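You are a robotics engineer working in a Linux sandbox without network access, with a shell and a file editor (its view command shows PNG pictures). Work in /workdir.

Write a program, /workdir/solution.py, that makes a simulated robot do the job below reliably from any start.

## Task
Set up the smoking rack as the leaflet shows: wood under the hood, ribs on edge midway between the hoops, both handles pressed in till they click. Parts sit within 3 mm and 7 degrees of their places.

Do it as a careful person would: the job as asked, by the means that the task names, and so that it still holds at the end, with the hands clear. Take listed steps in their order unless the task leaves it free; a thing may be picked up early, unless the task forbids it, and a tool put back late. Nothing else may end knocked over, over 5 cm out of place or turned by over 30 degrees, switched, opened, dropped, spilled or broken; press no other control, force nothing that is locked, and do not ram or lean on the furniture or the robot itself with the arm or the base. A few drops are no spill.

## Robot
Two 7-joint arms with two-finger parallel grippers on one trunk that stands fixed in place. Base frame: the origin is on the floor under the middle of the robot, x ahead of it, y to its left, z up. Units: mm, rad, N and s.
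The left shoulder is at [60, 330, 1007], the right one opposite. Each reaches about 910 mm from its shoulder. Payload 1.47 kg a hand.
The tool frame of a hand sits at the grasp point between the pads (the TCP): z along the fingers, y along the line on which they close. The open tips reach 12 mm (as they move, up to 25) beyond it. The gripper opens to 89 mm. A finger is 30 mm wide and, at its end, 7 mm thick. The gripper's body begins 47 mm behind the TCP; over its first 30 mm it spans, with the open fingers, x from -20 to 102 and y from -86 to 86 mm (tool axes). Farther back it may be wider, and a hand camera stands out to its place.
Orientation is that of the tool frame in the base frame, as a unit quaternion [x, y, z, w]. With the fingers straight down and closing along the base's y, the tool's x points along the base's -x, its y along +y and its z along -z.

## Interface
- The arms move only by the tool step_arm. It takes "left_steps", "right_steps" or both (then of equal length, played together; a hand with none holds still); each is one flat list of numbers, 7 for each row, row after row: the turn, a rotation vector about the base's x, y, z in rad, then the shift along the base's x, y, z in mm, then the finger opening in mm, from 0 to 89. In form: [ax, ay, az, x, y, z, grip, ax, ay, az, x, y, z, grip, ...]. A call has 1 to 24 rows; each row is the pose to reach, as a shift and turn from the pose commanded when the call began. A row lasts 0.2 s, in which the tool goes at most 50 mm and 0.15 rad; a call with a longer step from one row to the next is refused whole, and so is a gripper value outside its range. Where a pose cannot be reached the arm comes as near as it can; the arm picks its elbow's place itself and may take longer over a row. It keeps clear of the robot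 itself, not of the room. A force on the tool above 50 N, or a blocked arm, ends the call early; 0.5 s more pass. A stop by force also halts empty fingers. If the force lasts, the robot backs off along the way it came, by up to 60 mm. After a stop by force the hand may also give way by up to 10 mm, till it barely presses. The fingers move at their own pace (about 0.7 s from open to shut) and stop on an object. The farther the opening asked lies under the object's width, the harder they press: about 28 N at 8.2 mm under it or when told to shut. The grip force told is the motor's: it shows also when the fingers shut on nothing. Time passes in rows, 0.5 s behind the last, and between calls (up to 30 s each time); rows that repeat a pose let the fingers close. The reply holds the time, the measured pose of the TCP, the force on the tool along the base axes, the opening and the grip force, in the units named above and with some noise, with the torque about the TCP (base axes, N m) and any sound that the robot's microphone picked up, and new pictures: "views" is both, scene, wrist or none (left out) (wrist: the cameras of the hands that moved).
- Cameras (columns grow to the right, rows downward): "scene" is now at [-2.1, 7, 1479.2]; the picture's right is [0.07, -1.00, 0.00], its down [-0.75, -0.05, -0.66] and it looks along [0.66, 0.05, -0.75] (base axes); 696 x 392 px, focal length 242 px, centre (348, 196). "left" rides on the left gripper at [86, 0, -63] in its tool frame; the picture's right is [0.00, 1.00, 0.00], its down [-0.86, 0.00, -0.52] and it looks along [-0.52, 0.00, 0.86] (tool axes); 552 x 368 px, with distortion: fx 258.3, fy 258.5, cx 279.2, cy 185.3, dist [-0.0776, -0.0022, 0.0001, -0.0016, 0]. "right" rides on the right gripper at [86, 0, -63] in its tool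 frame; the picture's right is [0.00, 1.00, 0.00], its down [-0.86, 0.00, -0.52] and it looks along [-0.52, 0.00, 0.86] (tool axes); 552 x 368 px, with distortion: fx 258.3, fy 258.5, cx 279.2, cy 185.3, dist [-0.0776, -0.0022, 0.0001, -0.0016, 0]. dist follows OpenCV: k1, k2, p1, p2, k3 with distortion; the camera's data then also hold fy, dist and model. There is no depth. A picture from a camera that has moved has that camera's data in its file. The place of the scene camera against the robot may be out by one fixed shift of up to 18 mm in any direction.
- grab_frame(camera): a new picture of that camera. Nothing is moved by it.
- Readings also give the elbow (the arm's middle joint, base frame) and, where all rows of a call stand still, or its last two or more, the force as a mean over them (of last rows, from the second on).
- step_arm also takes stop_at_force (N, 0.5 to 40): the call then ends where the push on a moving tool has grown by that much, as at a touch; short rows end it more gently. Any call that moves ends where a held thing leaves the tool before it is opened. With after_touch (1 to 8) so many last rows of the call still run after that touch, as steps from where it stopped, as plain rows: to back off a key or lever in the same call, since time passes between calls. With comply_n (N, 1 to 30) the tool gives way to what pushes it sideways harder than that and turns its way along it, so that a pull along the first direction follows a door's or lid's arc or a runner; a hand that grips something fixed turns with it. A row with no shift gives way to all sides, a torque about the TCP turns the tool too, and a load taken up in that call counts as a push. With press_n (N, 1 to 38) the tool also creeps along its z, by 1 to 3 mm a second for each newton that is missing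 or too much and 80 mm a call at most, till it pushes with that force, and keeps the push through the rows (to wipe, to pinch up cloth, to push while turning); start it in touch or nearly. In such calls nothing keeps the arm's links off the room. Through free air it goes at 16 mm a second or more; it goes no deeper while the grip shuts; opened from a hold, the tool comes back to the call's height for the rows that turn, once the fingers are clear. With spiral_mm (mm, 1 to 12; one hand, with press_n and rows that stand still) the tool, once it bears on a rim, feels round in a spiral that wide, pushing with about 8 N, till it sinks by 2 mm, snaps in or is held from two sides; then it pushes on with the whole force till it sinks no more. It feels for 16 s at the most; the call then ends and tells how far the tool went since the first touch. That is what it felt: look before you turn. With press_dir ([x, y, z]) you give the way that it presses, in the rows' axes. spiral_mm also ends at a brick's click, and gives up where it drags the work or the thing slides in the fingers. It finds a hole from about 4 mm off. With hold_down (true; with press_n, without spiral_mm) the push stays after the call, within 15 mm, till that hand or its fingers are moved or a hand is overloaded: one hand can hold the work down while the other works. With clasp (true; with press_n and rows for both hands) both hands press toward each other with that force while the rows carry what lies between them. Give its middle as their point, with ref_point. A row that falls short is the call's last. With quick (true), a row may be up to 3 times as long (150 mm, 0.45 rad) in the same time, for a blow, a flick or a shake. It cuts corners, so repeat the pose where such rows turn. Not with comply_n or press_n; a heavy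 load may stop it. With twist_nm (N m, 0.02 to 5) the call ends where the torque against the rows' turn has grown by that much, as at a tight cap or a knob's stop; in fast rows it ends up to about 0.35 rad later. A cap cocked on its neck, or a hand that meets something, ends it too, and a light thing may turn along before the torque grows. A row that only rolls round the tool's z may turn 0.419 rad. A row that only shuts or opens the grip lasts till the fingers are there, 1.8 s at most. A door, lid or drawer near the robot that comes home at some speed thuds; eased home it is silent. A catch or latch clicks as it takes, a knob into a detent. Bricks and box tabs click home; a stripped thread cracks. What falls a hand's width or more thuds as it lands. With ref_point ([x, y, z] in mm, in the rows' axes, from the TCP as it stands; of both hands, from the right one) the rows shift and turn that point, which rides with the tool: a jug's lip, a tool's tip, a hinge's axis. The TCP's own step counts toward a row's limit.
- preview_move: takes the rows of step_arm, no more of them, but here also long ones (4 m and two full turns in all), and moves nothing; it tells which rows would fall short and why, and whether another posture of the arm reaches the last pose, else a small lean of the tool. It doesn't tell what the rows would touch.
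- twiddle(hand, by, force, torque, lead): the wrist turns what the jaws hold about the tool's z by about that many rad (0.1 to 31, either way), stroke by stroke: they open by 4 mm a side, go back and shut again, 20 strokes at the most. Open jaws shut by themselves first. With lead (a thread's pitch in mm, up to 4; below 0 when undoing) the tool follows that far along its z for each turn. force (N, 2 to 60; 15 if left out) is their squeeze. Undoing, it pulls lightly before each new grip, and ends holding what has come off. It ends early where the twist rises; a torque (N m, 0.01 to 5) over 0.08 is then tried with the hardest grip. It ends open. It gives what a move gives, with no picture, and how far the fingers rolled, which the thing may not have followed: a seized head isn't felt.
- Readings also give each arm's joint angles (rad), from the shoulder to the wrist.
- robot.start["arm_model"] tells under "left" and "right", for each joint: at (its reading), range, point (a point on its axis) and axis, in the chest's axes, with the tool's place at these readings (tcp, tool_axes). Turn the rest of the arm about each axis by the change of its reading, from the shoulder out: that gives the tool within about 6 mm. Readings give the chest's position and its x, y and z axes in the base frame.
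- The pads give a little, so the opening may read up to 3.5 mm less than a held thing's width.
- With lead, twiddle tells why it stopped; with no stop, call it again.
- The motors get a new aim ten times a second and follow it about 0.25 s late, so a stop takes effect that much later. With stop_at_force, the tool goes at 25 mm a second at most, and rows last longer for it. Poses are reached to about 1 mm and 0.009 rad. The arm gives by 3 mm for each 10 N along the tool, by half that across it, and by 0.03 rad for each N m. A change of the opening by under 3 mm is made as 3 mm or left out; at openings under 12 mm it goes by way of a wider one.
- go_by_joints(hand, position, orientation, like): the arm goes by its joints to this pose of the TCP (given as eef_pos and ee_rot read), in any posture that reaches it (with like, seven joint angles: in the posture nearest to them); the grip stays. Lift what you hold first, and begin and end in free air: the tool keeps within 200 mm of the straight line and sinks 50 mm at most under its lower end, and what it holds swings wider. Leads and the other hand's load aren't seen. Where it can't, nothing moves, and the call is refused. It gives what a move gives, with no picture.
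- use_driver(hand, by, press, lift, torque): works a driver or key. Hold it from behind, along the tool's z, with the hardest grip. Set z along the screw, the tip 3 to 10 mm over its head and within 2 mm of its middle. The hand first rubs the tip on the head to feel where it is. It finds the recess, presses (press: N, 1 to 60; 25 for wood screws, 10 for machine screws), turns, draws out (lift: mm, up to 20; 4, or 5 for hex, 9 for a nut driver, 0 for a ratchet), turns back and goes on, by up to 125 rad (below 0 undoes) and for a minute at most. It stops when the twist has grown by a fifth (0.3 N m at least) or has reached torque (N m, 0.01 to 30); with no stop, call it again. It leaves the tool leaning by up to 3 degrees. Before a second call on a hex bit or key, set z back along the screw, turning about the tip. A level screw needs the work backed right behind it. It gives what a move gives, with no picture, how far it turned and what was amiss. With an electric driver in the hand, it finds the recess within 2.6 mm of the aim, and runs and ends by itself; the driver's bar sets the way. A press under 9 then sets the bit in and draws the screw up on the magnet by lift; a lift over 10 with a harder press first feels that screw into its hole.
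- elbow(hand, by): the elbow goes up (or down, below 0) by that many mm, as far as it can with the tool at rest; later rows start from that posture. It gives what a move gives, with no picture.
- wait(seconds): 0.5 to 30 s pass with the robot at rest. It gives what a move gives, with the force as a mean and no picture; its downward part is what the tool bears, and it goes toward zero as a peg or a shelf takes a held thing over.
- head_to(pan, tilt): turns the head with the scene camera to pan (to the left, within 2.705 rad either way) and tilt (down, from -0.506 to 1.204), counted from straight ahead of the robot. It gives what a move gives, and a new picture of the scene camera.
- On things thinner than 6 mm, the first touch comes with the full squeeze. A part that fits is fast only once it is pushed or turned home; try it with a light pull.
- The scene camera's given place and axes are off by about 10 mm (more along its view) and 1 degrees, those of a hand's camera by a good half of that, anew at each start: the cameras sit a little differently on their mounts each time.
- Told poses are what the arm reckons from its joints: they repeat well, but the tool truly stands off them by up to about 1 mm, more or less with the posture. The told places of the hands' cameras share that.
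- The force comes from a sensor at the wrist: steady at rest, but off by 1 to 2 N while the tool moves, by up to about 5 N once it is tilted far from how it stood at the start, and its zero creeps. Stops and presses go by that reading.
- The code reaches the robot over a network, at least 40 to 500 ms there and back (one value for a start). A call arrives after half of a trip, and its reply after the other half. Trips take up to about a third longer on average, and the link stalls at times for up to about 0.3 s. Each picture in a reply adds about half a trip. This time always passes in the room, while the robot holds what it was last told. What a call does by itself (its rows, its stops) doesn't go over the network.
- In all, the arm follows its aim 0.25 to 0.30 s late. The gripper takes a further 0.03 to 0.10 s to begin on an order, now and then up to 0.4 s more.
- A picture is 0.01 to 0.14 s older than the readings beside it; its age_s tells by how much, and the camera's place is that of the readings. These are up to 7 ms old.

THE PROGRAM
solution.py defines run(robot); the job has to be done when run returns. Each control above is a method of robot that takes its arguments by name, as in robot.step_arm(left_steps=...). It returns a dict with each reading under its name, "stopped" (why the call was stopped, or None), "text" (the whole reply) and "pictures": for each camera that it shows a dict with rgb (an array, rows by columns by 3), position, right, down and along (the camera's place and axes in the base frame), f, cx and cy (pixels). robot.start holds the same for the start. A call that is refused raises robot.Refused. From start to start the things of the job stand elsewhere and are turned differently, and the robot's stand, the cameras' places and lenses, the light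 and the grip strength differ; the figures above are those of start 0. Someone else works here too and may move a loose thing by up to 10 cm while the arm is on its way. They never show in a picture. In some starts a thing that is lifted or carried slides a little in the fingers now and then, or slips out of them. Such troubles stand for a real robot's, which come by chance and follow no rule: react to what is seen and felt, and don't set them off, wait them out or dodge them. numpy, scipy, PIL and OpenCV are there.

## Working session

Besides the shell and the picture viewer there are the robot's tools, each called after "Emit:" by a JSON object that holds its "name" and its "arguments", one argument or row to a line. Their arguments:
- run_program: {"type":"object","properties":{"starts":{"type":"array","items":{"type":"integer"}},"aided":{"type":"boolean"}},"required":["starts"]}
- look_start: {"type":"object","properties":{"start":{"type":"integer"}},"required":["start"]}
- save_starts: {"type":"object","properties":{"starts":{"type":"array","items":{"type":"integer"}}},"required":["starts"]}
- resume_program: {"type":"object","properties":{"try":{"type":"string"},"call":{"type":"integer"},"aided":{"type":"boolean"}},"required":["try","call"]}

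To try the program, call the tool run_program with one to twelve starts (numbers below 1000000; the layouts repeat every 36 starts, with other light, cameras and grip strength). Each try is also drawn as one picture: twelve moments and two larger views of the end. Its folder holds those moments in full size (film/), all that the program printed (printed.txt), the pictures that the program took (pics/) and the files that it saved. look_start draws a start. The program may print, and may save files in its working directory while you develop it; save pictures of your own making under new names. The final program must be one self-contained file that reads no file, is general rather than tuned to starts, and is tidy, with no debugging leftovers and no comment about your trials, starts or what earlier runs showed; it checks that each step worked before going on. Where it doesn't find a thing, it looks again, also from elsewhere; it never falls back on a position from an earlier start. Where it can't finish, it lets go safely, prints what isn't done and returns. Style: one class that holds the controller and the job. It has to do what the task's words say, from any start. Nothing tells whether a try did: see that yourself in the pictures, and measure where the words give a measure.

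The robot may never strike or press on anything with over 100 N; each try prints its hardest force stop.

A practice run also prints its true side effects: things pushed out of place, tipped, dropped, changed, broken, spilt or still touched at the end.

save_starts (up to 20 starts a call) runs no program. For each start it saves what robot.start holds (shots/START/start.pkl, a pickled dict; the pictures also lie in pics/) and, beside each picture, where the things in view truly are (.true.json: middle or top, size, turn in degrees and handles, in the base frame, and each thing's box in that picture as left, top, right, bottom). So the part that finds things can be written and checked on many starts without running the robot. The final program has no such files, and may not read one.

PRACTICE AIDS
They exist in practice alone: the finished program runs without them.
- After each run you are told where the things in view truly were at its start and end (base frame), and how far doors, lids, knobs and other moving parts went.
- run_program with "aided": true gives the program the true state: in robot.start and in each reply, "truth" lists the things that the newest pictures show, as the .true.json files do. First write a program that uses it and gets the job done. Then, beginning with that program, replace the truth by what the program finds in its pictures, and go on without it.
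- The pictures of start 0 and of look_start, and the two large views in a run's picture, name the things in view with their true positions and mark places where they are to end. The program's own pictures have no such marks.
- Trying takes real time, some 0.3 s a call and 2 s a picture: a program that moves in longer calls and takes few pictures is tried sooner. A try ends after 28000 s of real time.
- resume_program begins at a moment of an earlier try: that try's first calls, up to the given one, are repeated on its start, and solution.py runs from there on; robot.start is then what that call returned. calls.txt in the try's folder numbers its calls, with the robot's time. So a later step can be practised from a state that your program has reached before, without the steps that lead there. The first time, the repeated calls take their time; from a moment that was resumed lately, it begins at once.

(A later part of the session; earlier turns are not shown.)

```bash
cd /workdir && cat src/a_vision.py src/a_edges.py src/d_see.py
```

```text
def unit(vectors):
    return vectors / (np.linalg.norm(vectors, axis=-1, keepdims=True) + 1e-9)


def best(fits):
    return max(fits, key=lambda fit: fit.score)


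def merit(fit):
    return fit.good * fit.score * fit.seen ** 0.3


def line(start, end, step=4.0):
    """Points along a line, each followed by the line's direction."""
    way = np.subtract(end, start, dtype=float)
    count = max(1, round(np.linalg.norm(way) / step))
    shares = (np.arange(count)[:, None] + 0.5) / count
    return np.c_[start + way * shares, np.tile(unit(way), (count, 1))]


def ring(middle, radius, count, first=0.0, span=2 * np.pi, squash=1.0):
    """Points round a level circle or ellipse, each followed by its direction there."""
    angles = first + span * (np.arange(count) + 0.5) / count
    cos, sin, zero = np.cos(angles), np.sin(angles), np.zeros(count)
    return np.c_[middle + radius * np.c_[cos, squash * sin, zero],
                 unit(np.c_[-sin, squash * cos, zero])]


def edges(curves, eye, cue=0, radius=0.0):
    """Rows of point, normal and cue for curves seen from eye, or for both flanks of round bars.

    The normal stands across the curve and the line of sight. The cue is 1 where the thing's
    own colour ends along the normal, -1 where it begins, and 0 for any kind of edge.
    """
    curve = np.vstack(curves)
    normals = unit(np.cross(curve[:, 3:], eye - curve[:, :3]))
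    return np.vstack([np.c_[curve[:, :3] + radius * n, n, np.full(len(n), cue)]
                      for n in ([normals, -normals] if radius else [normals])])


def outline(corners, eye, cue, step=3.5):
    """The outline of the convex body with these corners."""
    look = unit(corners.mean(0) - eye)
    across = unit(np.cross(look, np.eye(3)[np.abs(look).argmin()]))
    rays = corners - eye
    flat = rays @ np.c_[across, np.cross(look, across)] / (rays @ look)[:, None] * (rays @ look).mean()
    order = cv2.convexHull(flat.astype(np.float32), returnPoints=False)[:, 0]
    order = np.r_[order, order[0]]
    lengths = np.r_[0, np.cumsum(np.linalg.norm(np.diff(flat[order], axis=0), axis=1))]
    at = np.interp(np.arange(step / 2, lengths[-1], step), lengths, np.arange(len(order)))
    first, ways = corners[order[at.astype(int)]], np.diff(corners[order], axis=0)[at.astype(int)]
    rows = edges([np.c_[first + ways * (at % 1)[:, None], ways]], eye, cue)
    rows[:, 3:6] *= np.sign(((rows[:, :3] - corners.mean(0)) * rows[:, 3:6]).sum(1))[:, None]
    return rows


def creases(size, eye):
    """The edges of a box between two faces that are both in view."""
    half, curves = np.array(size) / 2, [np.zeros((0, 6))]
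    for axis, s, t in itertools.product(range(3), (-1, 1), (-1, 1)):
        along, a, b = np.roll(np.eye(3), -axis, axis=0) * [[1], [s], [t]]
        middle = (a + b) * half
        if (unit(eye - middle) @ np.c_[a, b]).min() > 0.15:
            curves.append(line(middle - along * (half - 2), middle + along * (half - 2)))
    return edges(curves, eye)


def mirrored(points):
    """Points of one octant with their mirror images in the others."""
    return np.vstack([np.multiply(points, signs) for signs in itertools.product((-1, 1), repeat=3)])


def socket_edges(spots, eye, foot, top, radius, bore=None):
    """The rims, flanks and feet of upright sockets."""
    curves = []
    for x, y in spots:
        curves += [ring((x, y, top), r, n) for r, n in ((radius, 18), (bore, 8)) if r]
        toward = np.arctan2(eye[1] - y, eye[0] - x)
        if np.hypot(eye[0] - x, eye[1] - y) > 0.25 * eye[2]:
            curves.append(ring((x, y, foot), radius, 6, toward - 1.2, 2.4))
            for angle in (toward - 1.5, toward + 1.5):
                spot = (x + radius * np.cos(angle), y + radius * np.sin(angle))
                curves.append(line((*spot, foot), (*spot, top - 4), 5))
    return edges(curves, eye)


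def pan_edges(eye):
    curves = []
    for s in (-1, 1):
        curves += [line((s * 87.4, -140, 13), (s * 87.4, 140, 13), 7),
                   line((-70, s * 157.2, 13), (70, s * 157.2, 13), 7)]
        for wall in (-1.4, 1.4):
            y = LADDER_Y + s * 18.5 + wall
            curves.append(line((-72, y, LADDER_TOP), (72, y, LADDER_TOP), 6))
    for x, wall in itertools.product(np.arange(-74, 75, 37), (-1.4, 1.4)):
        curves.append(line((x + wall, LADDER_Y - 14, LADDER_TOP),
                           (x + wall, LADDER_Y + 14, LADDER_TOP), 5))
    return np.vstack([edges(curves, eye),
                      socket_edges(SOCKETS, eye, PAN_FLOOR, SOCKET_TOP, 7.4, 4.75)])


def pixels(view, points):
    """Where points in the camera's frame lie in its picture."""
    depth = np.maximum(points[..., 2], 1e-3)
    x, y = points[..., 0] / depth, points[..., 1] / depth
    k1, k2, p1, p2, k3 = view.dist
    r = np.minimum(x * x + y * y, 3.3)
    gain = 1 + r * (k1 + r * (k2 + r * k3))
    bent = np.stack([x * gain + 2 * p1 * x * y + p2 * (r + 2 * x * x),
                     y * gain + p1 * (r + 2 * y * y) + 2 * p2 * x * y], -1)
    return (bent * view.focal + view.centre).astype(np.float32)


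def sample(image, where):
    return cv2.remap(image, where, None, cv2.INTER_LINEAR)


def in_picture(view, where, border=4):
    return ((where > border) & (where < np.array(view.lab.shape[1::-1]) - 1 - border)).all(-1)


def hidden(points, eye, solids):
    """Which points lie behind or inside one of the boxes, seen from eye."""
    to_box = np.array([solid[0][:3] for solid in solids]).swapaxes(0, 1)
    size = np.array([half + r for _, half, r in solids]).T[..., None]
    origin = (to_box @ np.r_[eye, 1])[..., None]
    slowness = 1 / (to_box[..., :3] @ (points - eye).T + 1e-9)
    middle, half = -origin * slowness, size * np.abs(slowness)
    enter, leave = (middle - half).max(0), (middle + half).min(0)
    return ((enter < leave) & (enter < 0.995) & (leave > 0)).any(0)


def hand_solids(tool, opening):
    """The hand, as boxes that hide things from a camera."""
    y, tip = opening / 2, finger_length(opening)
    finger = [((0, y + 4, tip - 21), (15.5, 4, 22)), ((0, y + 11, tip - 28), (10, 3.5, 21))]
    finger += [((0, out - 9, back - 9), (14, 10, 10)) for out, back in knuckle(opening)[::2]]
    boxes = [(np.multiply(middle, (1, s, 1)), half, 0) for middle, half in finger for s in (-1, 1)]
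    return placed_solids(tool, boxes + [((0, 0, -115), (34, 54, 66), 0)])


def arm_solids(tool, opening):
    """The hand with its camera and wrist, as the other hand meets it."""
    return hand_solids(tool, opening) + placed_solids(
        tool, [((68, 0, -72), (35, 22, 18), 0), ((-42, 0, -95), (14, 29, 22), 0),
               ((0, 0, -250), (15, 15, 60), 40)])


def direction_field(image, faint):
    """Edge directions as double angles, of length one where an edge is well above faint."""
    gx, gy = (np.atleast_3d(cv2.Scharr(image, -1, *order)) / 32 for order in ((1, 0), (0, 1)))
    xx, yy, xy = (gx * gx).sum(2), (gy * gy).sum(2), (gx * gy).sum(2)
    return np.dstack([xx - yy, 2 * xy]) / (xx + yy + faint ** 2)[..., None]


def chroma(rgb):
    """Red over green and green over blue, as logarithms, which shadows hardly change."""
    return -np.diff(np.log(rgb + 0.05), axis=-1)


def double_angle(normals):
    x, y = unit(normals).T
    return np.c_[x * x - y * y, 2 * x * y]


def correlate(field, cells, normals):
    """How well edges at these offsets, with these normals, agree with a field at each spot."""
    cells = np.round(cells).astype(int)
    low = np.minimum(cells.min(0), 0)
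    kernel = np.zeros((*(np.maximum(cells.max(0), 0) - low + 1)[::-1], 2), np.float32)
    kernel[tuple((cells - low).T[::-1])] = double_angle(normals)
    return sum(cv2.filter2D(field[..., i], -1, kernel[..., i], anchor=(-low).tolist(),
                            borderType=cv2.BORDER_CONSTANT) for i in (0, 1))


def find_edges(view, colour, where, normals, cues, reach):
    """For each expected edge: how far along its normal the nearest real one is, and how clear."""
    steps = np.arange(-reach - 1, reach + 1.01, 0.5, dtype=np.float32)
    normals = normals.astype(np.float32)
    probes = where[:, None] + normals[:, None] * steps[:, None]
    aside = (normals[:, ::-1] * np.float32([-1, 1]))[:, None]

    profile = sum(sample(view.lab, probes + k * aside) for k in (-1, 0, 1)) / 3
    strength = np.linalg.norm(profile[:, 2:] - profile[:, :-2], axis=2) / view.grain
    if cues.any():
        inward = 1.5 * normals[:, None] * cues[:, None, None].astype(np.float32)
        fall = sample(colour, probes[:, 1:-1] - inward) - sample(colour, probes[:, 1:-1] + inward)
        trust = np.where(cues[:, None] == 0, 1, np.clip((fall - 0.08) / 0.25, 0, 1))[:, 1:-1]
    else:
        trust = np.ones_like(strength[:, 1:-1])
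    before, here, after = strength[:, :-2], strength[:, 1:-1], strength[:, 2:]
    merit = trust * ((here >= after) & (here > before)) * np.minimum(here, 4 + 0.2 * here)
    merit = merit * np.exp(-0.5 * (steps[2:-2] / (0.6 * reach)) ** 2)
    peak = (np.arange(len(where)), merit.argmax(1))
    a, b, c = before[peak], here[peak], after[peak]
    offset = steps[2:-2][peak[1]] + np.clip(0.25 * (a - c) / np.minimum(a - 2 * b + c, -1e-6), -0.25, 0.25)
    return offset, np.clip((b - 0.7) / 2.3, 0, 1) * (merit[peak] > 0) * trust[peak]


def board_edges(eye):
    return socket_edges(BOARD_SOCKETS, eye, 10, 24, 7.4, 4.9)


def chunk_edges(eye):
    corners = mirrored([np.roll((14.5, 13.5, 13.5), i) for i in range(3)])
    return np.vstack([outline(corners, eye, 1, 3), creases((28.4,) * 3, eye)])


def hood_edges(eye):
    rows = [outline(mirrored([(79.5, 24.5, 18.5)]), eye, 0, 4), creases((159, 49, 37), eye)]
    if eye[2] > 40:
        rows.append(edges([ring((x, y, 18.5), 2.75, 6, x) for x in range(-63, 64, 14)
                           for y in (-12, 0, 12)], eye))
    return np.vstack(rows)


def rib_edges(eye):
    corners = mirrored(np.vstack([ring((37.5, 0, z), r, 5, -0.2, 2.0, 0.92)[:, :3]
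                                  for z, r in ((24, 12.3), (27, 11), (28.5, 9))]))
    rows = [outline(corners, eye, 1, 4)]
    if eye[2] > 50:
        bones = edges([ring((x, 0, 29), 7, 12, squash=0.55) for x in BONES], eye, -1)
        inward = np.repeat([(x, 0, 29) for x in BONES], 12, axis=0) - bones[:, :3]
        bones[:, 3:6] *= -np.sign((inward * bones[:, 3:6]).sum(1))[:, None]
        rows.append(bones)
    return np.vstack(rows)


def wire(half_span, foot, top, bend, gap):
    """The middle line of a wire arch, less a gap in the middle of its bar."""
    corner = ring((half_span - bend, top - bend, 0), bend, 5, 0, np.pi / 2)[:, [0, 2, 1, 3, 5, 4]]
    half = np.vstack([line((half_span, 0, foot), (half_span, 0, top - bend), 3), corner,
                      line((gap, 0, top), (half_span - bend, 0, top), 3)])
    return [half, half * (-1, 1, 1, -1, 1, 1)]


def hoop_edges(eye):
    return edges(wire(35, -24, 22, 11, 0), eye, radius=2.9)


def handle_edges(eye):
    disc = ring((0, 0, 0), 1, 16)[:, [2, 0, 1]]
    sleeve = np.vstack([disc * r + (s * x, 0, 36) for x, r in ((27.5, 8), (29, 6.8)) for s in (-1, 1)])
    return np.vstack([outline(sleeve, eye, 1, 2), edges(wire(55, -43, 36, 12, 32), eye, radius=2.9)])


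EDGES = {"pan": pan_edges, "board": board_edges, "chunk": chunk_edges, "hood": hood_edges,
         "hoop": hoop_edges, "rib": rib_edges, "handle": handle_edges}


    # ---- Seeing: fitting the things' edges to the hand cameras' pictures ----

    def snap(self, hand):
        """A picture from a hand that stands still."""
        picture = self.call("grab_frame", camera=hand)["pictures"][hand]
        view, other = self.develop(picture, hand, self.tool(hand), self.opening(hand)), OTHER[hand]
        if self.miss(other, rest_pose(other)) > 20:
            view.fingers += arm_solids(self.tool(other), self.opening(other))
        return view

    def develop(self, picture, hand, tool, opening):
        camera = pose(picture["position"])
        axes = np.c_[picture["right"], picture["down"], picture["along"]]
        camera[:3, :3] = Rotation.from_matrix(axes).as_matrix()
        rgb = cv2.GaussianBlur(np.asarray(picture["rgb"], np.float32) / 255, (0, 0), 0.7)
        lab = cv2.cvtColor(rgb, cv2.COLOR_RGB2Lab)
        grain = 1 + 0.6 * np.median(np.linalg.norm(np.diff(lab, axis=1), axis=2))
        return Record(hand=hand, tool=tool, told=camera, rgb=rgb, lab=lab, grain=grain,
                      field=cv2.GaussianBlur(direction_field(lab, 1.5 * grain), (0, 0), 0.8),
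                      fingers=hand_solids(tool, opening), colours={},
                      focal=np.array([picture["f"], picture.get("fy", picture["f"])]),
                      centre=np.array([picture["cx"], picture["cy"]]),
                      dist=picture.get("dist", np.zeros(5)))

    def camera(self, view):
        return view.told @ self.mount[view.hand]

    def balance(self, hand, views):
        """Learns how a camera tints grey things of each shade from views of the pan and table."""
        rgb = np.vstack([view.rgb[::3, ::3].reshape(-1, 3) for view in views])
        tints = chroma(rgb)
        plain = ((tints > -0.15) & (tints < 0.32)).all(1)
        for i, shade in enumerate(SHADES[1:], 1):
            pick = plain & (np.abs(rgb[:, 1] - shade) < (0.08 if shade < 1 else 0.02))
            if pick.sum() > 100:
                self.grey[hand][i] = np.median(tints[pick], axis=0)
            elif shade < 1:
                self.grey[hand][i] = self.grey[hand][i - 1]

    def colour(self, view, kind):
        """A map from 0 to 1 of how much a picture has a part's colour: wood's, or else red."""
        if not view.colours:
            rg, gb = (chroma(view.rgb)[..., i] - np.interp(view.rgb[..., 1], SHADES, tint)
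                      for i, tint in enumerate(self.grey[view.hand].T))
            dark = 1 - view.rgb[..., 1]
            wood = (gb - 0.6 * np.abs(rg) - 0.01 - 0.04 * dark) / (0.05 + 0.12 * dark)
            red = (rg - 0.7 * np.abs(gb) - 0.03) / 0.3
            view.colours = [np.clip(amount, 0, 1).astype(np.float32) for amount in (wood, red)]
        return view.colours[kind != "chunk"]

    def visible(self, view, kind, T, blockers):
        """The edges of a thing at a pose that are in plain view, and their share of all."""
        camera = self.camera(view)
        to_camera = inverse(camera) @ T
        rows = EDGES[kind](inverse(to_camera)[:3, 3])
        total = len(rows)
        rows = rows[in_picture(view, pixels(view, apply(to_camera, rows[:, :3])))]
        rows = rows[~hidden(apply(T, rows[:, :3]), camera[:3, 3], view.fingers + blockers)]
        return rows, len(rows) / total

    def compare(self, view, kind, T, rows, reach):
        """For each edge: how it moves with the thing; how far off, clear and aligned the real one is."""
        to_camera = inverse(self.camera(view)) @ T
        points, normals = apply(to_camera, rows[:, :3]), (rows[:, 3:6] @ to_camera[:3, :3].T)[:, :2]
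        where = pixels(view, points)
        offset, clear = find_edges(view, self.colour(view, kind), where, unit(normals), rows[:, 6], reach)
        aligned = (sample(view.field, where[None])[0] * double_angle(normals)).sum(1)
        gain = view.focal[0] / points[:, 2] / np.linalg.norm(normals, axis=1)
        lever = np.radians(np.cross(rows[:, :3], rows[:, 3:6]))
        return np.c_[np.c_[rows[:, 3:6], lever] * gain[:, None], offset, clear, aligned]

    def fit(self, kind, T, views, spread, blockers=(), reaches=(4, 3, 2, 1.5), prior=None,
            pivot=ORIGIN):
        """Moves a thing till its edges lie on those of the pictures.

        spread tells how far it may shift and turn from prior, at a pivot in its frame. The result
        has the pose, its information matrix, the share of edges found and how much was in view.
        """
        prior, spring = T if prior is None else prior, stiffness(spread, pivot)
        for reach in reaches:
            found, seen = [np.zeros((0, 9))], 0.0
            for view in views:
                rows, share = self.visible(view, kind, T, list(blockers))
                if len(rows):
                    found.append(self.compare(view, kind, T, rows, reach))
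                    seen += share
            J, (offset, clear, aligned) = np.vstack(found)[:, :6], np.vstack(found)[:, 6:].T
            step, off_prior = np.zeros(6), vector(inverse(prior) @ T)
            for scale in (reach, reach / 2, reach / 2):
                weight = clear / (1 + ((J @ step - offset) / scale) ** 2) ** 2
                information = J.T @ (J * weight[:, None]) + spring
                step = np.linalg.solve(information, J.T @ (weight * offset) - spring @ off_prior)
            T = T @ nudge(step)
        blur = np.maximum(0.7, 0.45 * np.linalg.norm(J[:, :3], axis=1))
        hits = clear * np.exp(-0.5 * ((J @ step - offset) / blur) ** 2)
        if kind in HALF_SPAN:
            hits = (hits + aligned) / 2
        return Record(pose=T, information=information, seen=seen, score=hits.sum() / (len(hits) + 5))

    def slide(self, kind, T, views, shifts, blockers=()):
        """How well a thing's edges agree with the pictures at each shift in its own axes."""
        total = np.zeros(len(shifts))
        for view in views:
            rows = self.visible(view, kind, T, list(blockers))[0]
            rows = rows[::1 + len(rows) // 250]
            if len(rows):
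                to_camera = inverse(self.camera(view)) @ T
                where = pixels(view, apply(to_camera, rows[:, :3] + shifts[:, None]))
                wanted = double_angle((rows[:, 3:6] @ to_camera[:3, :3].T)[:, :2])
                total += (sample(view.field, where) * wanted).sum((1, 2))
        return total

    def lock(self, kind, T, views, spread, span, turns=((0,),), blockers=(), tries=4, pivot=ORIGIN):
        """Fits a thing that may have shifted by up to span from T, and turned thus, at a pivot."""
        xs, ys, zs = (np.linspace(-reach, reach, 2 * round(reach / step) + 1)
                      for reach, step in zip(span, (1.5, 1.5, 3)))
        grid, starts = np.array([(x, y, z) for z in zs for x in xs for y in ys]), []
        for angles in turns:
            turn = pivot @ pose((0, 0, 0), *angles) @ inverse(pivot)
            shifts = grid @ pivot[:3, :3].T @ turn[:3, :3]
            scores = self.slide(kind, T @ turn, views, shifts, blockers)
            starts += [(score.max(), T @ turn @ pose(shift[score.argmax()]))
                       for score, shift in zip(np.split(scores, len(zs)), np.split(shifts, len(zs)))]
        starts.sort(key=lambda start: -start[0])
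        return best(self.fit(kind, start, views, spread, blockers, (3, 2, 2, 1.5, 1.5), T, pivot)
                    for _, start in starts[:tries])

    def overhead(self, view, image, height, scale, reach=420.0, blockers=()):
        """A picture laid out on a level plane: the map, its open part and its corner's place."""
        camera = self.camera(view)
        corner = camera[:2, 3] - min(reach, 1.25 * (camera[2, 3] - height))
        along = np.arange(0, 2 * (camera[0, 3] - corner[0]), scale)
        points = np.dstack([*np.meshgrid(corner[0] + along, corner[1] + along),
                            np.full((len(along),) * 2, height)])
        where = pixels(view, apply(inverse(camera), points))
        coarse = points[::2, ::2]
        behind = hidden(coarse.reshape(-1, 3), camera[:3, 3], view.fingers + list(blockers))
        behind = cv2.resize(behind.reshape(coarse.shape[:2]).astype(np.uint8), where.shape[:2])
        valid = in_picture(view, where) & (cv2.dilate(behind, np.ones((3, 3))) == 0)
        return sample(image, where), valid, corner

    def edge_map(self, view, image, height, scale, blur, **options):
        """The edge directions of a picture on a level plane, and the place of the map's corner."""
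        image, valid, corner = self.overhead(view, image, height, scale, **options)
        field = direction_field(image, 1.5 * view.grain) * valid[..., None]
        return cv2.GaussianBlur(field, (0, 0), blur), corner

    def clues(self, view, kind):
        """What in a picture points to a part: thin lines to a wire, red to a rib or a sleeve."""
        if kind == "hood":
            return view.lab
        lab = np.round(view.lab + (0, 128, 128)).astype(np.uint8)
        lines = (lab.astype(np.float32) - cv2.medianBlur(lab, 19)) * bool(KINDS[kind].bar)
        return np.dstack([lines, 30 * self.colour(view, kind) * (kind in COLOURED)])

    def scan(self, kind, view, height, level, yaws, count, scale=1.5):
        """The likeliest poses of an upright thing anywhere in a picture.

        Its edges at that level above its origin are sought on the plane at that height.
        """
        field, corner = self.edge_map(view, view.lab, height, scale, 0.9)
        rows = EDGES[kind](2000 * UP)
        rows = rows[np.abs(rows[:, 2] - level) < 7]
        top, top_yaw = np.full(field.shape[:2], -np.inf), np.zeros(field.shape[:2])
        for yaw in yaws:
            turn = pose(yaw=yaw)[:2, :2].T
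            score = correlate(field, rows[:, :2] @ turn / scale, rows[:, 3:5] @ turn)
            top_yaw[score > top] = yaw
            top = np.maximum(top, score)
        peaks = np.argwhere(top == cv2.dilate(top, np.ones((13, 13))))
        peaks = sorted(peaks, key=lambda peak: -top[tuple(peak)])[:count]
        return [pose((*(corner + scale * peak[::-1]), height - level), top_yaw[tuple(peak)])
                for peak in peaks]

    def scan_fallen(self, kind, view, blockers, count=200, scale=2.0):
        """The likeliest poses of a part that lies anyhow beneath a camera."""
        eye = self.camera(view)[:3, 3]
        field, corner = self.edge_map(view, self.clues(view, kind), TABLE, scale / 2, 2.0,
                                      reach=200, blockers=blockers)
        field, found = field[::2, ::2], []
        for T in tumbles(kind):
            rows = EDGES[kind](apply(inverse(T), eye * UP))
            points = apply(T, rows[:, :3])
            cells = points[:, :2] * (eye[2] - TABLE) / (eye[2] - points[:, 2:]) / scale
            _, score, _, peak = cv2.minMaxLoc(correlate(field, cells, rows[:, 3:6] @ T[:2, :3].T))
            ray = np.r_[corner + scale * np.array(peak), TABLE] - eye
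            T[:3, 3] = eye + ray * (T[2, 3] - eye[2]) / ray[2]
            found.append((score, T))
        return [T for _, T in sorted(found, key=lambda item: -item[0])[:count]]

    def calibrate(self, hand, views, pan):
        """Works out where a camera sits on its hand from its views of the pan; gives the pan."""
        for span in ((13, 13, 18), (5, 5, 6)):
            sightings = []
            for view in views:
                fit = self.lock("pan", pan, [view], (9, 9, 15, 1, 1, 3), span, [[-1.5], [0], [1.5]])
                sightings.append(Record(told=view.told, seen=inverse(self.camera(view)) @ fit.pose,
                                        information=fit.information, score=fit.score))
            clear = [s for s in sightings if s.score > 0.75 * best(sightings).score]
            pan = self.solve_mount(hand, clear, pan)
        return pan

    def solve_mount(self, hand, sightings, pan):
        """Sets the camera's mount so that all sightings give one pan, and returns that pan."""
        arm_error = np.diag(np.square([0.25, 0.25, 0.25, 0.06, 0.06, 0.06]))
        weights = [np.linalg.cholesky(np.linalg.inv(2 * np.linalg.inv(s.information) + arm_error)).T
                   for s in sightings]

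        def errors(x):
            T = pan @ nudge(x[6:])
            misses = [weight @ vector(inverse(s.told @ nudge(x[:6]) @ s.seen) @ T)
                      for s, weight in zip(sightings, weights)]
            return np.r_[np.concatenate(misses), x[:6] / (6, 6, 9, 0.7, 0.7, 0.7),
                         (T[2, 3] - TABLE) / 0.5, T[2, :2] / 0.003]

        x = least_squares(errors, np.r_[vector(self.mount[hand]), np.zeros(6)], loss="soft_l1").x
        self.mount[hand] = nudge(x[:6])
        return pan @ nudge(x[6:])
```

```bash
cd /workdir && cat src/e_find.py src/f_track.py src/z_dev.py; cat dw.py ed.py
```

```text
    # ---- Finding the things ----

    def nearest_views(self, kind, T, views, blockers, count=3):
        """The pictures that show most of a thing, and from nearest."""
        merits = [self.visible(view, kind, T, blockers)[1] ** 2
                  / np.linalg.norm((view.told - T)[:3, 3]) for view in views]
        return [views[i] for i in np.argsort(merits)[::-1][:count] if merits[i] > 0]

    def fill(self, kind, T, views, blockers):
        """How much of a chunk, rib or handle's sleeve has the right colour in the pictures."""
        middle, half, r = KINDS[kind].solids[-1]
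        inner = np.array(list(itertools.product((-0.7, 0, 0.7), repeat=3)))
        points, values = apply(T, middle + inner * (np.array(half) + r)), [[0.0]]
        for view in views:
            camera = self.camera(view)
            where = pixels(view, apply(inverse(camera), points))
            shown = in_picture(view, where) & ~hidden(points, camera[:3, 3], view.fingers + blockers)
            values.append(sample(self.colour(view, kind), where[None])[0, shown])
        return np.concatenate(values).mean()

    def judge(self, kind, fit, views, blockers):
        """Marks whether a fit will do for a part that is expected there, and for one that isn't."""
        fit.fill = self.fill(kind, fit.pose, views, blockers) if kind in COLOURED else 1.0
        fit.fair = fit.score > SURE[kind] - 0.04 and fit.seen > 0.3 and fit.fill > FILLED
        fit.good = fit.fair and fit.score > SURE[kind] and on_table(fit.pose)
        return fit

    def seats(self, kind):
        """The poses in which a hoop or handle stands in sockets: on the board or in the pan."""
        rise = 10 + KINDS[kind].size[2] / 2
        return ([self.board @ pose((0, y, rise)) for held, y in HOLDERS if held == kind]
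                + [self.pan @ seat(kind, spot) for spot in KINDS[kind].places])

    def measure(self, kind, T, views, blockers):
        """The pose of a part near T. It counts as standing square unless it clearly leans."""
        def fitted(start, spread, reaches=(5, 3, 2, 1.5, 1.5)):
            return self.fit(kind, start, views, spread, blockers, reaches)

        if KINDS[kind].bar:
            feet, leans = pose(-KINDS[kind].size[2] / 2 * UP), np.outer(np.arange(-9, 10, 1.5), UP)
            fits = [self.lock(kind, shifted(home, 3 * UP), views, (1, 0.7, 2, 4, 1, 1), (0, 0, 3), leans,
                              blockers, 6, feet)
                    for home in self.seats(kind) if close(kind, home, T, 9, 14)]
            return self.judge(kind, best(fits or [fitted(T, LOOSE)]), views, blockers)
        if kind == "chunk":
            square = best(fitted(pose(T[:3, 3], yaw), LEVEL, (7, 5, 3, 2, 1.5))
                          for yaw in range(0, 90, 18))
            starts = [T] + [pose(square.pose[:3, 3], heading(square.pose) + yaw, pitch)
                            for yaw in (-15, 15, 75, 105) for pitch in (-25, 25)]
        else:
            square = best(self.lock(kind, pose(T[:3, 3], heading(T)) @ pose((x, 0, 0)), views, LEVEL,
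                                    (6, 6, 6), [[-2], [2]], blockers, 2) for x in range(-28, 29, 14))
            starts = [T, square.pose]
        leaning = best(fitted(start, LOOSE) for start in starts)
        leans = leaning.score > square.score + 0.07 and not close(kind, square.pose, leaning.pose, 4, 6)
        fit = leaning if leans else square
        fit.pose = upright(kind, fit.pose)
        return self.judge(kind, fit, views, blockers)

    def blobs(self, kind, view, height, size):
        """The middles of patches of a part's colour, taken to lie at this height."""
        image, valid, corner = self.overhead(view, self.colour(view, kind), height, 2.0)
        mass = cv2.blur(image * valid, (size // 2,) * 2)
        merit = cv2.GaussianBlur(mass - cv2.blur(image, (3 * size // 2,) * 2), (0, 0), 1.5)
        peaks = np.argwhere((merit == cv2.dilate(merit, np.ones((size // 2,) * 2))) & (merit > 0.25))
        return [pose((*(corner + 2.0 * peak[::-1]), height)) for peak in peaks]

    def hunt(self, kind, views, blockers):
        """Fits of the parts of a kind that the pictures may show standing anywhere."""
        if KINDS[kind].bar:
            return [self.measure(kind, T, self.nearest_views(kind, T, views, blockers), blockers)
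                    for T in self.seats(kind)]
        guesses, found = [], []
        for view in views:
            if kind == "chunk":
                guesses += self.blobs(kind, view, TABLE + 22, 26)
            elif kind == "hood" or self.blobs(kind, view, TABLE + 50, 40):
                top = KINDS[kind].size[2]
                guesses += self.scan(kind, view, TABLE + 6 + top, top / 2, range(0, 180, 4),
                                     2 if kind == "hood" else 6)
        for T in guesses:
            if not on_table(T) or any(overlap(kind, T, fit.pose) for fit in found if fit.good):
                continue
            near = self.nearest_views(kind, T, views, blockers)
            if kind not in COLOURED or self.fill(kind, T, near, blockers) > FILLED:
                found.append(self.measure(kind, T, near, blockers))
        return found

    def hunt_fallen(self, kind, views, blockers):
        """Fits of a part that lies anyhow where the pictures were taken."""
        def facing(T):
            """Leaves out the pictures that see a wire edge on, when it looks like any line."""
            return [view for view in views if not KINDS[kind].bar
                    or abs(unit((view.told - T)[:3, 3]) @ T[:3, 1]) > 0.25]

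        guesses, found = [], []
        for view in views:
            eye = self.camera(view)[:3, 3]
            for T in filter(on_table, self.scan_fallen(kind, view, [b for b in blockers if b[2]])):
                ray = np.outer(np.arange(-15, 16, 3), unit(apply(inverse(T), eye)))
                scores = self.slide(kind, T, facing(T), ray, blockers)
                guesses.append(Record(score=scores.max(), pose=T @ pose(ray[scores.argmax()])))
        while guesses and len(found) < 50:
            T = best(guesses).pose
            guesses = [guess for guess in guesses if not close(kind, T, guess.pose, 8, 15)]
            near = self.nearest_views(kind, T, facing(T), blockers, 4)
            fit = self.fit(kind, T, near, LOOSE, blockers, (6, 5, 4, 3, 2, 1.5))
            core, lowest = skeleton(kind, fit.pose)
            if clearance(core, blockers) > -2.5 and lowest > TABLE - 9:
                found.append(self.judge(kind, fit, near, blockers))
        return found

    def hunt_fixture(self, kind, views, level, blockers=()):
        """The best fit of the pan or of the hoops' board anywhere in the pictures."""
        yaws = [yaw + flip for yaw in range(-30, 31, 2) for flip in (0, 180)]
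        fits = [self.lock(kind, T, [view], (9, 9, 15, 1, 1, 3), (9, 9, 18), [[-1], [1]], blockers, 2)
                for view in views
                for T in self.scan(kind, view, TABLE + level, level, yaws, 2)]
        return max(fits, key=lambda fit: fit.score * np.sqrt(fit.seen))

    # ---- Keeping track of the things ----

    def look(self, hand, target, yaw=0.0, lean=31.0, height=125.0):
        """A picture of a place, taken with the TCP at this height over the table."""
        goal = viewpoint(target, yaw, lean, height)
        inward = unit(np.array([60, 330 * SIDE[hand], goal[2, 3]]) - goal[:3, 3])
        while stretch(hand, goal) > 625:
            goal = shifted(goal, 10 * inward)
        self.rest(OTHER[hand])
        self.travel(hand, goal)
        if self.grip[hand] < 89:
            self.set_grip(hand, 89)
        return self.snap(hand)

    def side_view(self, move, slant):
        """A picture of a part held over the pan, from the other hand and this far off square on."""
        hand, T = OTHER[move.hand], self.tool(move.hand) @ move.held
        holder = arm_solids(self.tool(move.hand), self.opening(move.hand))
        load = placed_solids(T, KINDS[move.part.kind].solids)
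        square = (90 - SIDE[hand] * heading(T)) % 180
        ways = sorted(itertools.product(range(0, 100, 10), range(90, 270, 25)),
                      key=lambda way: way[1] + 0.1 * (way[0] + slant - square) ** 2)
        for yaw, height in ways:
            spot = viewpoint(T[:3, 3], -SIDE[hand] * yaw, 62, height, 10)
            points = apply(spot, hand_points(89))
            if (stretch(hand, spot) < 615 and clearance(points, self.solids() + load) > 22
                    and clearance(points, holder) > 45):
                if self.miss(hand, spot) > 30:
                    self.travel(hand, spot)
                break
        if self.grip[hand] < 89:
            self.set_grip(hand, 89)
        view = self.snap(hand)
        pan = self.lock("pan", self.pan, [view], (2, 2, 1, 0.03, 0.03, 0.3), (3, 3, 0),
                        blockers=self.part_solids() + load, tries=1)
        if pan.score > SURE["pan"]:
            view.told = self.pan @ inverse(pan.pose) @ view.told
        return view

    def facing_view(self, hand, goal, aside):
        """A picture of a part that is held out to a hand, from beside its way in to a grasp."""
        holder = arm_solids(self.tool(OTHER[hand]), self.opening(OTHER[hand]))
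        for back in (100, 125, 150):
            spot = goal @ pose(roll=aside / 2) @ pose((0, aside, -back))
            if clearance(apply(spot, hand_points(self.grip[hand])), holder) > 25:
                if self.move(hand, spot, hold=2):
                    raise Setback("the hand met something")
                break
        return self.snap(hand)

    def sweep(self, hand, yaw=0.0):
        """Pictures of a hand's half of the table."""
        return [self.look(hand, np.array([x, y * SIDE[hand], TABLE]), yaw, height=220)
                for x, y in ((660, 470), (800, 470), (800, 220), (660, 220), (740, 20))]

    def look_round(self, place, spread, height):
        """Four pictures from above the corners of a square round a place."""
        return [self.look(nearer_hand(place), np.array([place[0] + 30 + x, place[1] + y, TABLE]),
                          height=height)
                for x, y in spread * np.array([(-1, -1), (-1, 1), (1, 1), (1, -1)])]

    def inspect(self, part, hand, yaw):
        """Measures a part anew in close pictures, and the pan or board that it's in; gives these."""
        place = part.pose[:3, 3]
        if tilt(part.pose) > 15 and KINDS[part.kind].beams:
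            views = self.look_round(place, 50, 130)
        else:
            views = [self.look(hand, place + aside * pose(yaw=yaw)[:3, 1], yaw) for aside in (65, -65)]
        if stands_in(self.pan, part.pose):
            self.refit("pan", views)
        elif KINDS[part.kind].bar:
            self.refit("board", views)
        self.locate(part, views)
        return views

    def find_fixture(self, kind, views):
        """The pose of the pan or the board; looks from other sides while it isn't found."""
        level, others = {"pan": SOCKET_TOP, "board": 24}[kind], iter((25, -25))
        while (fit := self.hunt_fixture(kind, views, level)).score < SURE[kind] + 0.08:
            if (yaw := next(others, None)) is None:
                raise GiveUp(f"the {kind} isn't to be found")
            views = self.sweep("left", yaw) + self.sweep("right", yaw)
        return fit.pose

    def survey(self):
        """Finds the pan, gauges both cameras on it, and finds the board and the parts."""
        for hand in SIDE:
            self.rest(hand)
        views = self.sweep("left") + self.sweep("right")
        self.pan = self.find_fixture("pan", views)
        for hand in ("right", "left"):
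            target = self.pan[:3, 3] + (0, 50 * SIDE[hand], 15)
            ahead = 0.6 * np.degrees(np.arctan2(target[1] - 330 * SIDE[hand], target[0] - 60))
            close = [self.look(hand, target, ahead + yaw, lean)
                     for yaw, lean in ((0, 31), (55, 25), (0, 50), (-55, 25), (0, 8))]
            self.balance(hand, close)
            close += self.nearest_views("pan", self.pan, [v for v in views if v.hand == hand], [], 2)
            self.pan = self.calibrate(hand, close, self.pan)
            views += close[:5:2]
        self.board = self.find_fixture("board", views[:10])
        self.board = self.lock("board", self.board, self.nearest_views("board", self.board, views, []),
                               (9, 9, 9, 0.1, 0.1, 3), (4, 4, 6)).pose
        for kind in ("handle", "hoop", "rib", "hood", "chunk"):
            self.claim(kind, views)

    def lost(self, kind):
        return [part for part in self.of_kind(kind) if part.pose is None]

    def adopt(self, kind, fits):
        """Gives the poses of the best of these fits to the lost parts of a kind."""
        for fit in sorted(fits, key=merit, reverse=True):
            known = [part.pose for part in self.of_kind(kind) if part.pose is not None]
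            if self.lost(kind) and fit.good and not any(overlap(kind, fit.pose, T) for T in known):
                self.lost(kind)[0].pose = fit.pose

    def claim(self, kind, views):
        """Looks in these pictures for standing parts of a kind whose whereabouts aren't known."""
        if self.lost(kind):
            self.adopt(kind, self.hunt(kind, views, self.solids()))

    def search(self, kind):
        """Looks for lost parts: round where they last were, then all over the table from three sides.

        A faint sighting of a grey part counts only once the whole table has been looked at.
        """
        looks = [functools.partial(self.look_round, part.last, 70, 170)
                 for part in self.lost(kind) if part.last is not None]
        looks += [functools.partial(self.sweep, hand, yaw) for yaw in (0, 25, -25) for hand in SIDE]
        sightings = []
        while self.lost(kind):
            if not looks:
                raise GiveUp(f"a {kind} isn't to be found")
            views = looks.pop(0)()
            self.refit("pan", views)
            standing = self.hunt(kind, views, self.solids())
            self.adopt(kind, [fit for fit in standing if fit.score > 0.48])
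            sightings += standing
            if self.lost(kind) and KINDS[kind].beams:
                sightings += sorted(self.hunt_fallen(kind, views, self.solids()), key=merit)[-1:]
            self.adopt(kind, [fit for fit in sightings if kind in COLOURED or tilt(fit.pose) < 15
                              or merit(fit) > 0.7 or len(looks) <= 4])
        self.supply.setdefault(kind, np.mean([part.pose[:3, 3] for part in self.of_kind(kind)], axis=0))

    def refit(self, kind, views, blockers=()):
        """Measures the pan or the board anew; what stands in it goes along."""
        old, blockers = getattr(self, kind), self.part_solids() + list(blockers)
        seen = sum(self.visible(view, kind, old, blockers)[1] for view in views)
        if seen < 0.1:
            return
        spread = (2, 2, 0.3, 0.03, 0.03, 1 if seen > 0.35 else 0.03)
        fit = self.lock(kind, old, views, spread, (3, 3, 0), blockers=blockers, tries=1)
        if fit.score < SURE[kind]:
            fit = self.hunt_fixture(kind, views, {"pan": SOCKET_TOP, "board": 24}[kind])
            if fit.score < SURE[kind] + 0.08:
                return
        setattr(self, kind, fit.pose)
        for part in self.parts:
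            if part.pose is not None and stands_in(old, part.pose):
                part.pose = fit.pose @ inverse(old) @ part.pose

    def locate(self, part, views):
        """Measures a part anew; it's lost if it isn't about where it was."""
        fit = self.measure(part.kind, part.pose, views, self.solids(part))
        part.last, part.pose = part.pose[:3, 3], fit.pose if fit.fair else None
        part.placed = bool(fit.fair and part.spot and self.sits(part))

    def sits(self, part):
        """Whether a part stands within the job's bounds at its spot: well within, unless it won't."""
        spec = KINDS[part.kind]
        shift, turn = difference(part.kind, self.pan @ seat(part.kind, part.spot), part.pose)
        bound = 2.8 if spec.bar or part.placed else min(1.8 + 0.3 * part.failures, 2.8)
        return np.hypot(*shift[:2]) < bound and shift[2] < spec.proud and turn < 6

    def still_there(self, part, view):
        """Whether a picture from close above shows a part where it's thought to be."""
        kind, blockers = part.kind, self.solids(part)
        along = 0.5 if KINDS[kind].bar else 6
        fit = self.lock(kind, part.pose, [view], (along, 6, 0.5, 0.5, 0.5, 6), (along, 5, 0),
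                        blockers=blockers, tries=1)
        return fit.score > 0.16 and self.judge(kind, fit, [view], blockers).fill > FILLED

    def gauge(self, move, views):
        """Measures how a held part has slid, swung or, if it's round, rolled between the pads."""
        kind, tool, beam = move.part.kind, self.tool(move.hand), move.grasp.beam
        spec, blockers = KINDS[kind], self.solids()
        rolls, give = (range(-72, 73, 6), 20) if spec.bar else ([0], 1)
        kept = self.fit(kind, tool @ move.held, views, (0.7, 0.05, 0.7, 0.05 * give, 0.5, 0.05),
                        blockers, (2, 1.5), pivot=beam)
        slid = self.lock(kind, tool @ inverse(move.grasp.tool), views, (4, 0.05, 6, 0.1 * give, 3, 0.05),
                         (spec.size[0] / 4, 0, 15), itertools.product([0], range(-28, 29, 4), rolls),
                         blockers, 8, beam)
        move.held = inverse(tool) @ (slid if slid.score > max(kept.score + 0.08, 0.28) else kept).pose

    def in_hand(self, move):
        """Measures the pan anew, and the part that a hand holds over it."""
        self.check_hold(move.hand)
        load = placed_solids(self.tool(move.hand) @ move.held, KINDS[move.part.kind].solids)
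        self.refit("pan", [self.snap(move.hand)], load)
        slants = (45, 0) if KINDS[move.part.kind].bar else (0,)
        self.gauge(move, [self.side_view(move, slant) for slant in slants])


import pickle,sys,time,builtins,traceback
DROPS={}
np.set_printoptions(precision=1,suppress=True,linewidth=200)
NAME={'hickory chunk':'chunk','smoke hood':'hood','wire hoop':'hoop','rib portion':'rib','carrying handle':'handle','smoking pan':'pan'}
_f=open('notes.txt','w')
def note(*a): builtins.print(*a,file=_f,flush=True)
def print(*a): note('!!',*a)
class Dev(SmokingRack):
    log=[];n=0;mv=None;tr=[];prev=[];aim=np.eye(4);fits=[]
    def call(s,control,**k):
        s.n+=1
        try: r=super().call(control,**k)
        except s.robot.Refused as e: note('   [%d] REFUSED'%s.n,control,[f.name for f in traceback.extract_stack()[-6:-1]],str(e)[:200]);raise
        if r.get('heard') or (r.get('stopped') and 'stop_at_force' not in k) or 'left the tool' in str(r.get('stopped')): note('   [%d]'%s.n,sys._getframe(2).f_code.co_name,sys._getframe(3).f_code.co_name,r.get('heard'),r.get('stopped'))
        return r
    def err(s,kind,T):
        c=[t for t in s.tr if t.kind==kind]
        if T is None or not c: return '-'
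        t=min(c,key=lambda t:np.linalg.norm((t.pose-T)[:3,3]));per=90 if kind=='chunk' else 180
        d=apply(inverse(t.pose),T[:3,3])
        if np.abs(d).max()>40: return '- far'
        return '%s y%.0f t%.0f/%d'%(d,(heading(T)-heading(t.pose)+per/2)%per-per/2,tilt(T),t.tilt)
    def truth(s,views): s.tr=[t for v in views for t in v.tr]
    def snap(s,hand):
        v=super().snap(hand);p=dict(s.state['pictures'][hand]);del p['rgb']
        st=[f.name for f in traceback.extract_stack()[-8:-1] if f.name not in('<listcomp>','run','advance','<module>')];st=list(dict.fromkeys(st))
        s.tr=v.tr=[Record(kind=NAME[t['name']],pose=pose(t['centre'],t['yaw']+90),tilt=t['tilt']) for t in s.state.get('truth') or [] if t['name'] in NAME]
        for t in s.tr:
            if t.kind=='pan': t.pose[2,3]=740
        p.update(n=s.n,hand=hand,tag='.'.join(st[-4:]),tool=v.tool,other=s.tool(OTHER[hand]),oopen=s.opening(OTHER[hand]),open=s.opening(hand),truth=s.state.get('truth'),mount=dict(s.mount),grey=s.grey,pan=s.pan,board=s.board,
                 parts=[(q.kind,q.pose,q.placed and q.spot) for q in s.all],spot=s.mv and s.mv.spot,move=s.mv and ([q is s.mv.part for q in s.all].index(True),s.mv.grasp.tool,s.mv.hand),grasp=s.mv and s.mv.grasp,held=getattr(s.mv,'held',None))
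        s.log.append(p);v.n=s.n
        if 'in_hand' not in st and 'hand_over' not in st:
            for t in s.tr:
                own=[q.pose for q in s.parts if q.kind==t.kind and q.pose is not None] if t.kind!='pan' else [s.pan]*(s.pan is not None and s.board is not None)
                if own and len(own)==(1 if t.kind=='pan' else len(KINDS[t.kind].places)) and min(np.linalg.norm((T-t.pose)[:3,3]) for T in own)>6:
                    key=(t.kind,tuple(t.pose[:3,3]))
                    if key not in s.prev: s.prev.append(key);note('   [%d] SURPRISE'%s.n,p['tag'],t.kind,t.pose[:3,3],'tilt',t.tilt,'by %.0f'%min(np.linalg.norm((T-t.pose)[:3,3]) for T in own))
        return v
    def measure(s,kind,T,views,b):
        s.f=super().measure(kind,T,views,b);return s.f
    def locate(s,part,views):
        super().locate(part,views);f=s.f;s.truth(views)
        off=apply(inverse(s.pan@seat(part.kind,part.spot)),f.pose[:3,3]) if part.spot else ''
        note('  locate[%d]'%views[0].n,len(views),part.kind,'%.2f %.1f %.2f'%(f.score,f.seen,f.fill),s.err(part.kind,f.pose),off,'' if f.fair else 'BAD')
    def fit(s,*a,**k):
        f=super().fit(*a,**k)
        if a[3][0]==.7: s.kept=f
        return f
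    def lock(s,*a,**k):
        s.l=super().lock(*a,**k);return s.l
    def still_there(s,part,v):
        r=super().still_there(part,v);note('  still[%d]'%v.n,part.kind,'%.2f'%s.l.score,vector(inverse(part.pose)@s.l.pose),'' if r else 'ALARM');return r
    def refit(s,kind,views,b=()):
        old=getattr(s,kind);s.l=None;super().refit(kind,views,b)
        if s.l: note('  refit[%d]'%views[0].n,sys._getframe(1).f_code.co_name,kind,'%.2f %.1f'%(s.l.score,s.l.seen),vector(inverse(old)@getattr(s,kind))[[0,1,2,5]],s.err(kind,s.pan) if kind=='pan' else '')
    def gauge(s,m,views):
        t0=time.time();super().gauge(m,views);h=m.held;t=s.tool(m.hand);s.truth(views);b=m.grasp.beam
        note('  inhand[%d]'%s.n,m.part.kind+str(len(views)),vector(inverse(b)@m.grasp.tool@h@b),'err',s.err(m.part.kind,t@h),'nominal',s.err(m.part.kind,t@inverse(m.grasp.tool)),'sc %.2f %.2f'%(s.kept.score,s.l.score),'rel',apply(inverse(s.pan@m.goal),(t@h)[:3,3]) if m.goal is not None else np.zeros(3),'%.0fs'%(time.time()-t0))
    def can_put(s,m):
        r=super().can_put(m)
        if not r: note('  CROOKED')
        return r
    def lay_down(s,m):
        super().lay_down(m);note('  LAID[%d]'%s.n,s.tool(m.hand)[:3,3])
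    def travel(s,h,goal,hang=25.):
        try: super().travel(h,goal,hang)
        finally:
            if s.miss(h,goal)>8: note('   [%d] SHORT'%s.n,[f.name for f in traceback.extract_stack()[-4:-1]],h,goal[:3,3],tool_angles(goal),'%.0f'%s.miss(h,goal),np.array(s.state[h+'_joint angles']))
    def squeeze(s,h,w):
        n=s.n;s.got=[];r=super().squeeze(h,w)
        if not r or s.mv.fallen: note('  squeeze[%d]'%n,h,w,s.got[0],r,'tip z %.1f'%apply(s.tool(h),hand_points(w))[:,2].min())
        return r
    def set_grip(s,h,o):
        super().set_grip(h,o);s.got=getattr(s,'got',[])+[s.opening(h)]
    def take_hold(s,m):
        s.mv=m;note(' PICK[%d]'%s.n,m.part.kind,m.hand,'FALLEN' if m.fallen else 'NEAR' if s.nearly_there(m) else 'RELAY' if m.spot!=m.place else '-',tool_angles(m.source@m.grasp.tool),'depth',m.grasp.depth,'cost %.1f'%m.cost,m.source[:3,3],'->',m.spot);super().take_hold(m)
    def put(s,m):
        if not hasattr(m.part,'diced'):
            m.part.diced=1
            if s.dice.random()<DROPS.get(m.part.kind,0):
                a=s.tool(m.hand);b=s.pan@m.goal@m.grasp.tool;mid=between(a,b,s.dice.uniform(.15,.9));mid[0,3]+=s.dice.uniform(0,30)
                tops=[q.pose[2,3]+KINDS[q.kind].size[2]/2 for q in s.parts if q.pose is not None and min(np.linalg.norm((q.pose-e)[:2,3]) for e in (a,b))<200]
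                mid[2,3]=max(tops+[785])+35+m.grasp.tool[2,3]+KINDS[m.part.kind].size[2]/2;a[2,3]=mid[2,3];s.move(m.hand,a)
                s.move(m.hand,mid@pose((0,0,0),*s.dice.uniform(-8,8,3)));g=s.grip[m.hand];s.grip[m.hand]=g+22
                s.shift(m.hand,60*unit((b-a)[:3,3]*(1,1,0)),step=15);s.set_grip(m.hand,g);note(' DROP[%d]'%s.n,m.part.kind,mid[:3,3]);raise Setback('dropped')
        return super().put(m)
    def feel_down(s,h,aim,spec):
        r=super().feel_down(h,aim,spec);s.aim=aim;note('  feel[%d] %.1f'%(s.n,r),s.force(h));return r
    def press(s,h,f):
        r=super().press(h,f);note('  press[%d]'%s.n,f,(s.tool(h)-s.aim)[:3,3],s.force(h),r or '');return r
    def hunt_fallen(s,kind,views,b):
        F=super().hunt_fallen(kind,views,b);s.truth(views)
        for f in sorted(F,key=lambda f:-merit(f)-f.score/9)[:1]: note('  fallen[%d]'%views[0].n,kind,'%.2f %.1f %.2f'%(f.score,f.seen,f.fill),f.pose[:3,3],s.err(kind,f.pose),{(*t.pose[:3,3].astype(int).tolist(),t.tilt) for t in s.tr if t.kind==kind and t.tilt>12})
        return F
    def hunt(s,kind,views,b):
        s.truth(views);return super().hunt(kind,views,b)
    def adopt(s,kind,fits):
        lost=s.lost(kind);super().adopt(kind,fits)
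        if lost: note(' claim[%d]'%s.n,kind,[s.err(kind,q.pose) if q.pose is not None else None for q in lost])
    def sweep(s,h,yaw=0):
        if yaw and s.board is not None: raise GiveUp('dev: not found')
        return super().sweep(h,yaw)
    def advance(s,kind):
        try:
            super().advance(kind)
            if DROPS and any(q.failures>5 and not q.placed for q in s.parts): raise GiveUp('dev: too many')
        except GiveUp as e:
            if not DROPS: raise
            note('!! SKIP',kind,e);s.parts=[q for q in s.parts if q.pose is not None and (q.placed or q.failures<=5)]
    def survey(s):
        s.all=list(s.parts);s.dice=np.random.default_rng(int(s.robot.start['pictures']['scene']['rgb'].sum()))
        super().survey();note('survey',s.err('pan',s.pan),[vector(m) for m in s.mount.values()])
def run(robot):
    s=Dev(robot);t0=time.time()
    try: s.run()
    except Exception: print(traceback.format_exc())
    note('END t',s.state['t'],'calls',s.n,'pics',len(s.log),'real %.0f'%(time.time()-t0));pickle.dump(s.log,open('log.pkl','wb'))
"""Offline access to dev runs (018 on)."""
import pickle,glob,time,sys
from mont import mont
exec(''.join(open('src/'+f+'.py').read() for f in ('a_geom','a_vision','a_edges','b_motion','c_plan','d_see','e_find','f_track','g_job')))
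np.set_printoptions(precision=1,suppress=True,linewidth=170)
NAME={'hickory chunk':'chunk','smoke hood':'hood','wire hoop':'hoop','rib portion':'rib','carrying handle':'handle','smoking pan':'pan','hoop board':'board'}
class Run:
    def __init__(s,run):
        s.dir=sorted(glob.glob(f'runs/{run}'))[-1];s.log=pickle.load(open(s.dir+'/log.pkl','rb'));s.S=SmokingRack(Record(start={}));s.by={p['n']:p for p in s.log};s.cache={}
        fs=sorted((f for f in glob.glob('data/'+s.dir[5:]+'/*.png') if '/000_' not in f),key=lambda f:int(f.split('/')[-1].split('_')[0]))[-len(s.log):];s.file=dict(zip(s.by,fs))
    def view(s,n):
        if n in s.cache: return s.cache[n]
        p=dict(s.by[n]);p['rgb']=cv2.imread(s.file[n])[...,::-1]
        v=s.S.develop(p,p['hand'],p['tool'],p['open']);v.p=p;v.n=n;v.tag=p['tag']
        v.truth=[Record(kind=NAME[t['name']],pose=pose(t['centre'],t['yaw']+90),tilt=t['tilt']) for t in p['truth'] or [] if t['name'] in NAME]
        for t in v.truth:
            if t.kind=='pan': t.pose[2,3]=740
        if len(s.cache)>30: s.cache.clear()
        s.cache[n]=v;return v
    def at(s,n):
        p=s.by[n];S=s.S;S.mount=dict(p['mount']);S.grey=p['grey'];S.pan=p['pan'];S.board=p['board']
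        for q,(k,T,pl) in zip(S.parts,p['parts']): q.pose=T;q.place=pl
        return S
    def tagged(s,*t): return [p['n'] for p in s.log if any(x in p['tag'] for x in t)]
def draw(S,v,items,s=2,box=None,blockers=(),text=None):
    im=cv2.resize(np.ascontiguousarray(v.p['rgb'][...,::-1]),None,fx=s,fy=s,interpolation=cv2.INTER_CUBIC);U=[]
    for kind,T in items:
        if kind is None: continue
        rows,_=S.visible(v,kind,T,list(blockers));uv=pixels(v,apply(inverse(S.camera(v))@T,rows[:,:3]));U.append(uv)
        for q,c in zip((uv+.5)*s-.5,rows[:,6]): cv2.circle(im,(int(q[0]*16),int(q[1]*16)),12,(0,255,0) if c else (255,0,255),-1,cv2.LINE_AA,4)
    if isinstance(box,int):
        c=pixels(v,apply(inverse(S.camera(v)),items[0][1][:3,3]));x,y=np.clip(c-box/2,0,[552-box,368-box]).astype(int);box=(x,y,x+box,y+box)
    if box is not None: im=im[int(box[1]*s):int(box[3]*s),int(box[0]*s):int(box[2]*s)].copy()
    im=im[::-1,::-1].copy()
    if text: cv2.putText(im,text,(3,13),0,.45,(0,255,255),1)
    return im
def near(kind,T,truth): return min((t for t in truth if t.kind==kind),key=lambda t:np.linalg.norm((t.pose-T)[:3,3]),default=None)
def err(kind,T,truth):
    t=near(kind,T,truth)
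    if t is None or np.linalg.norm((t.pose-T)[:3,3])>40: return 'none'
    per=90 if kind=='chunk' else 180
    return '%s y%.1f t%.0f/%d'%(np.round(apply(inverse(t.pose),T[:3,3]),1),(heading(T)-heading(t.pose)+per/2)%per-per/2,tilt(T),t.tilt%90 if kind=='chunk' else t.tilt)
def sub(f,a,b):
    t=open('src/'+f+'.py').read()
    assert t.count(a)==1,(f,t.count(a),a)
    open('src/'+f+'.py','w').write(t.replace(a,b))
def cut(f,a,b,new):
    """Replaces from a up to (not including) b."""
    t=open('src/'+f+'.py').read()
    assert t.count(a)==1,(f,t.count(a),a)
    i=t.index(a);j=t.index(b,i+1) if b else len(t)
    open('src/'+f+'.py','w').write(t[:i]+new+t[j:])
```

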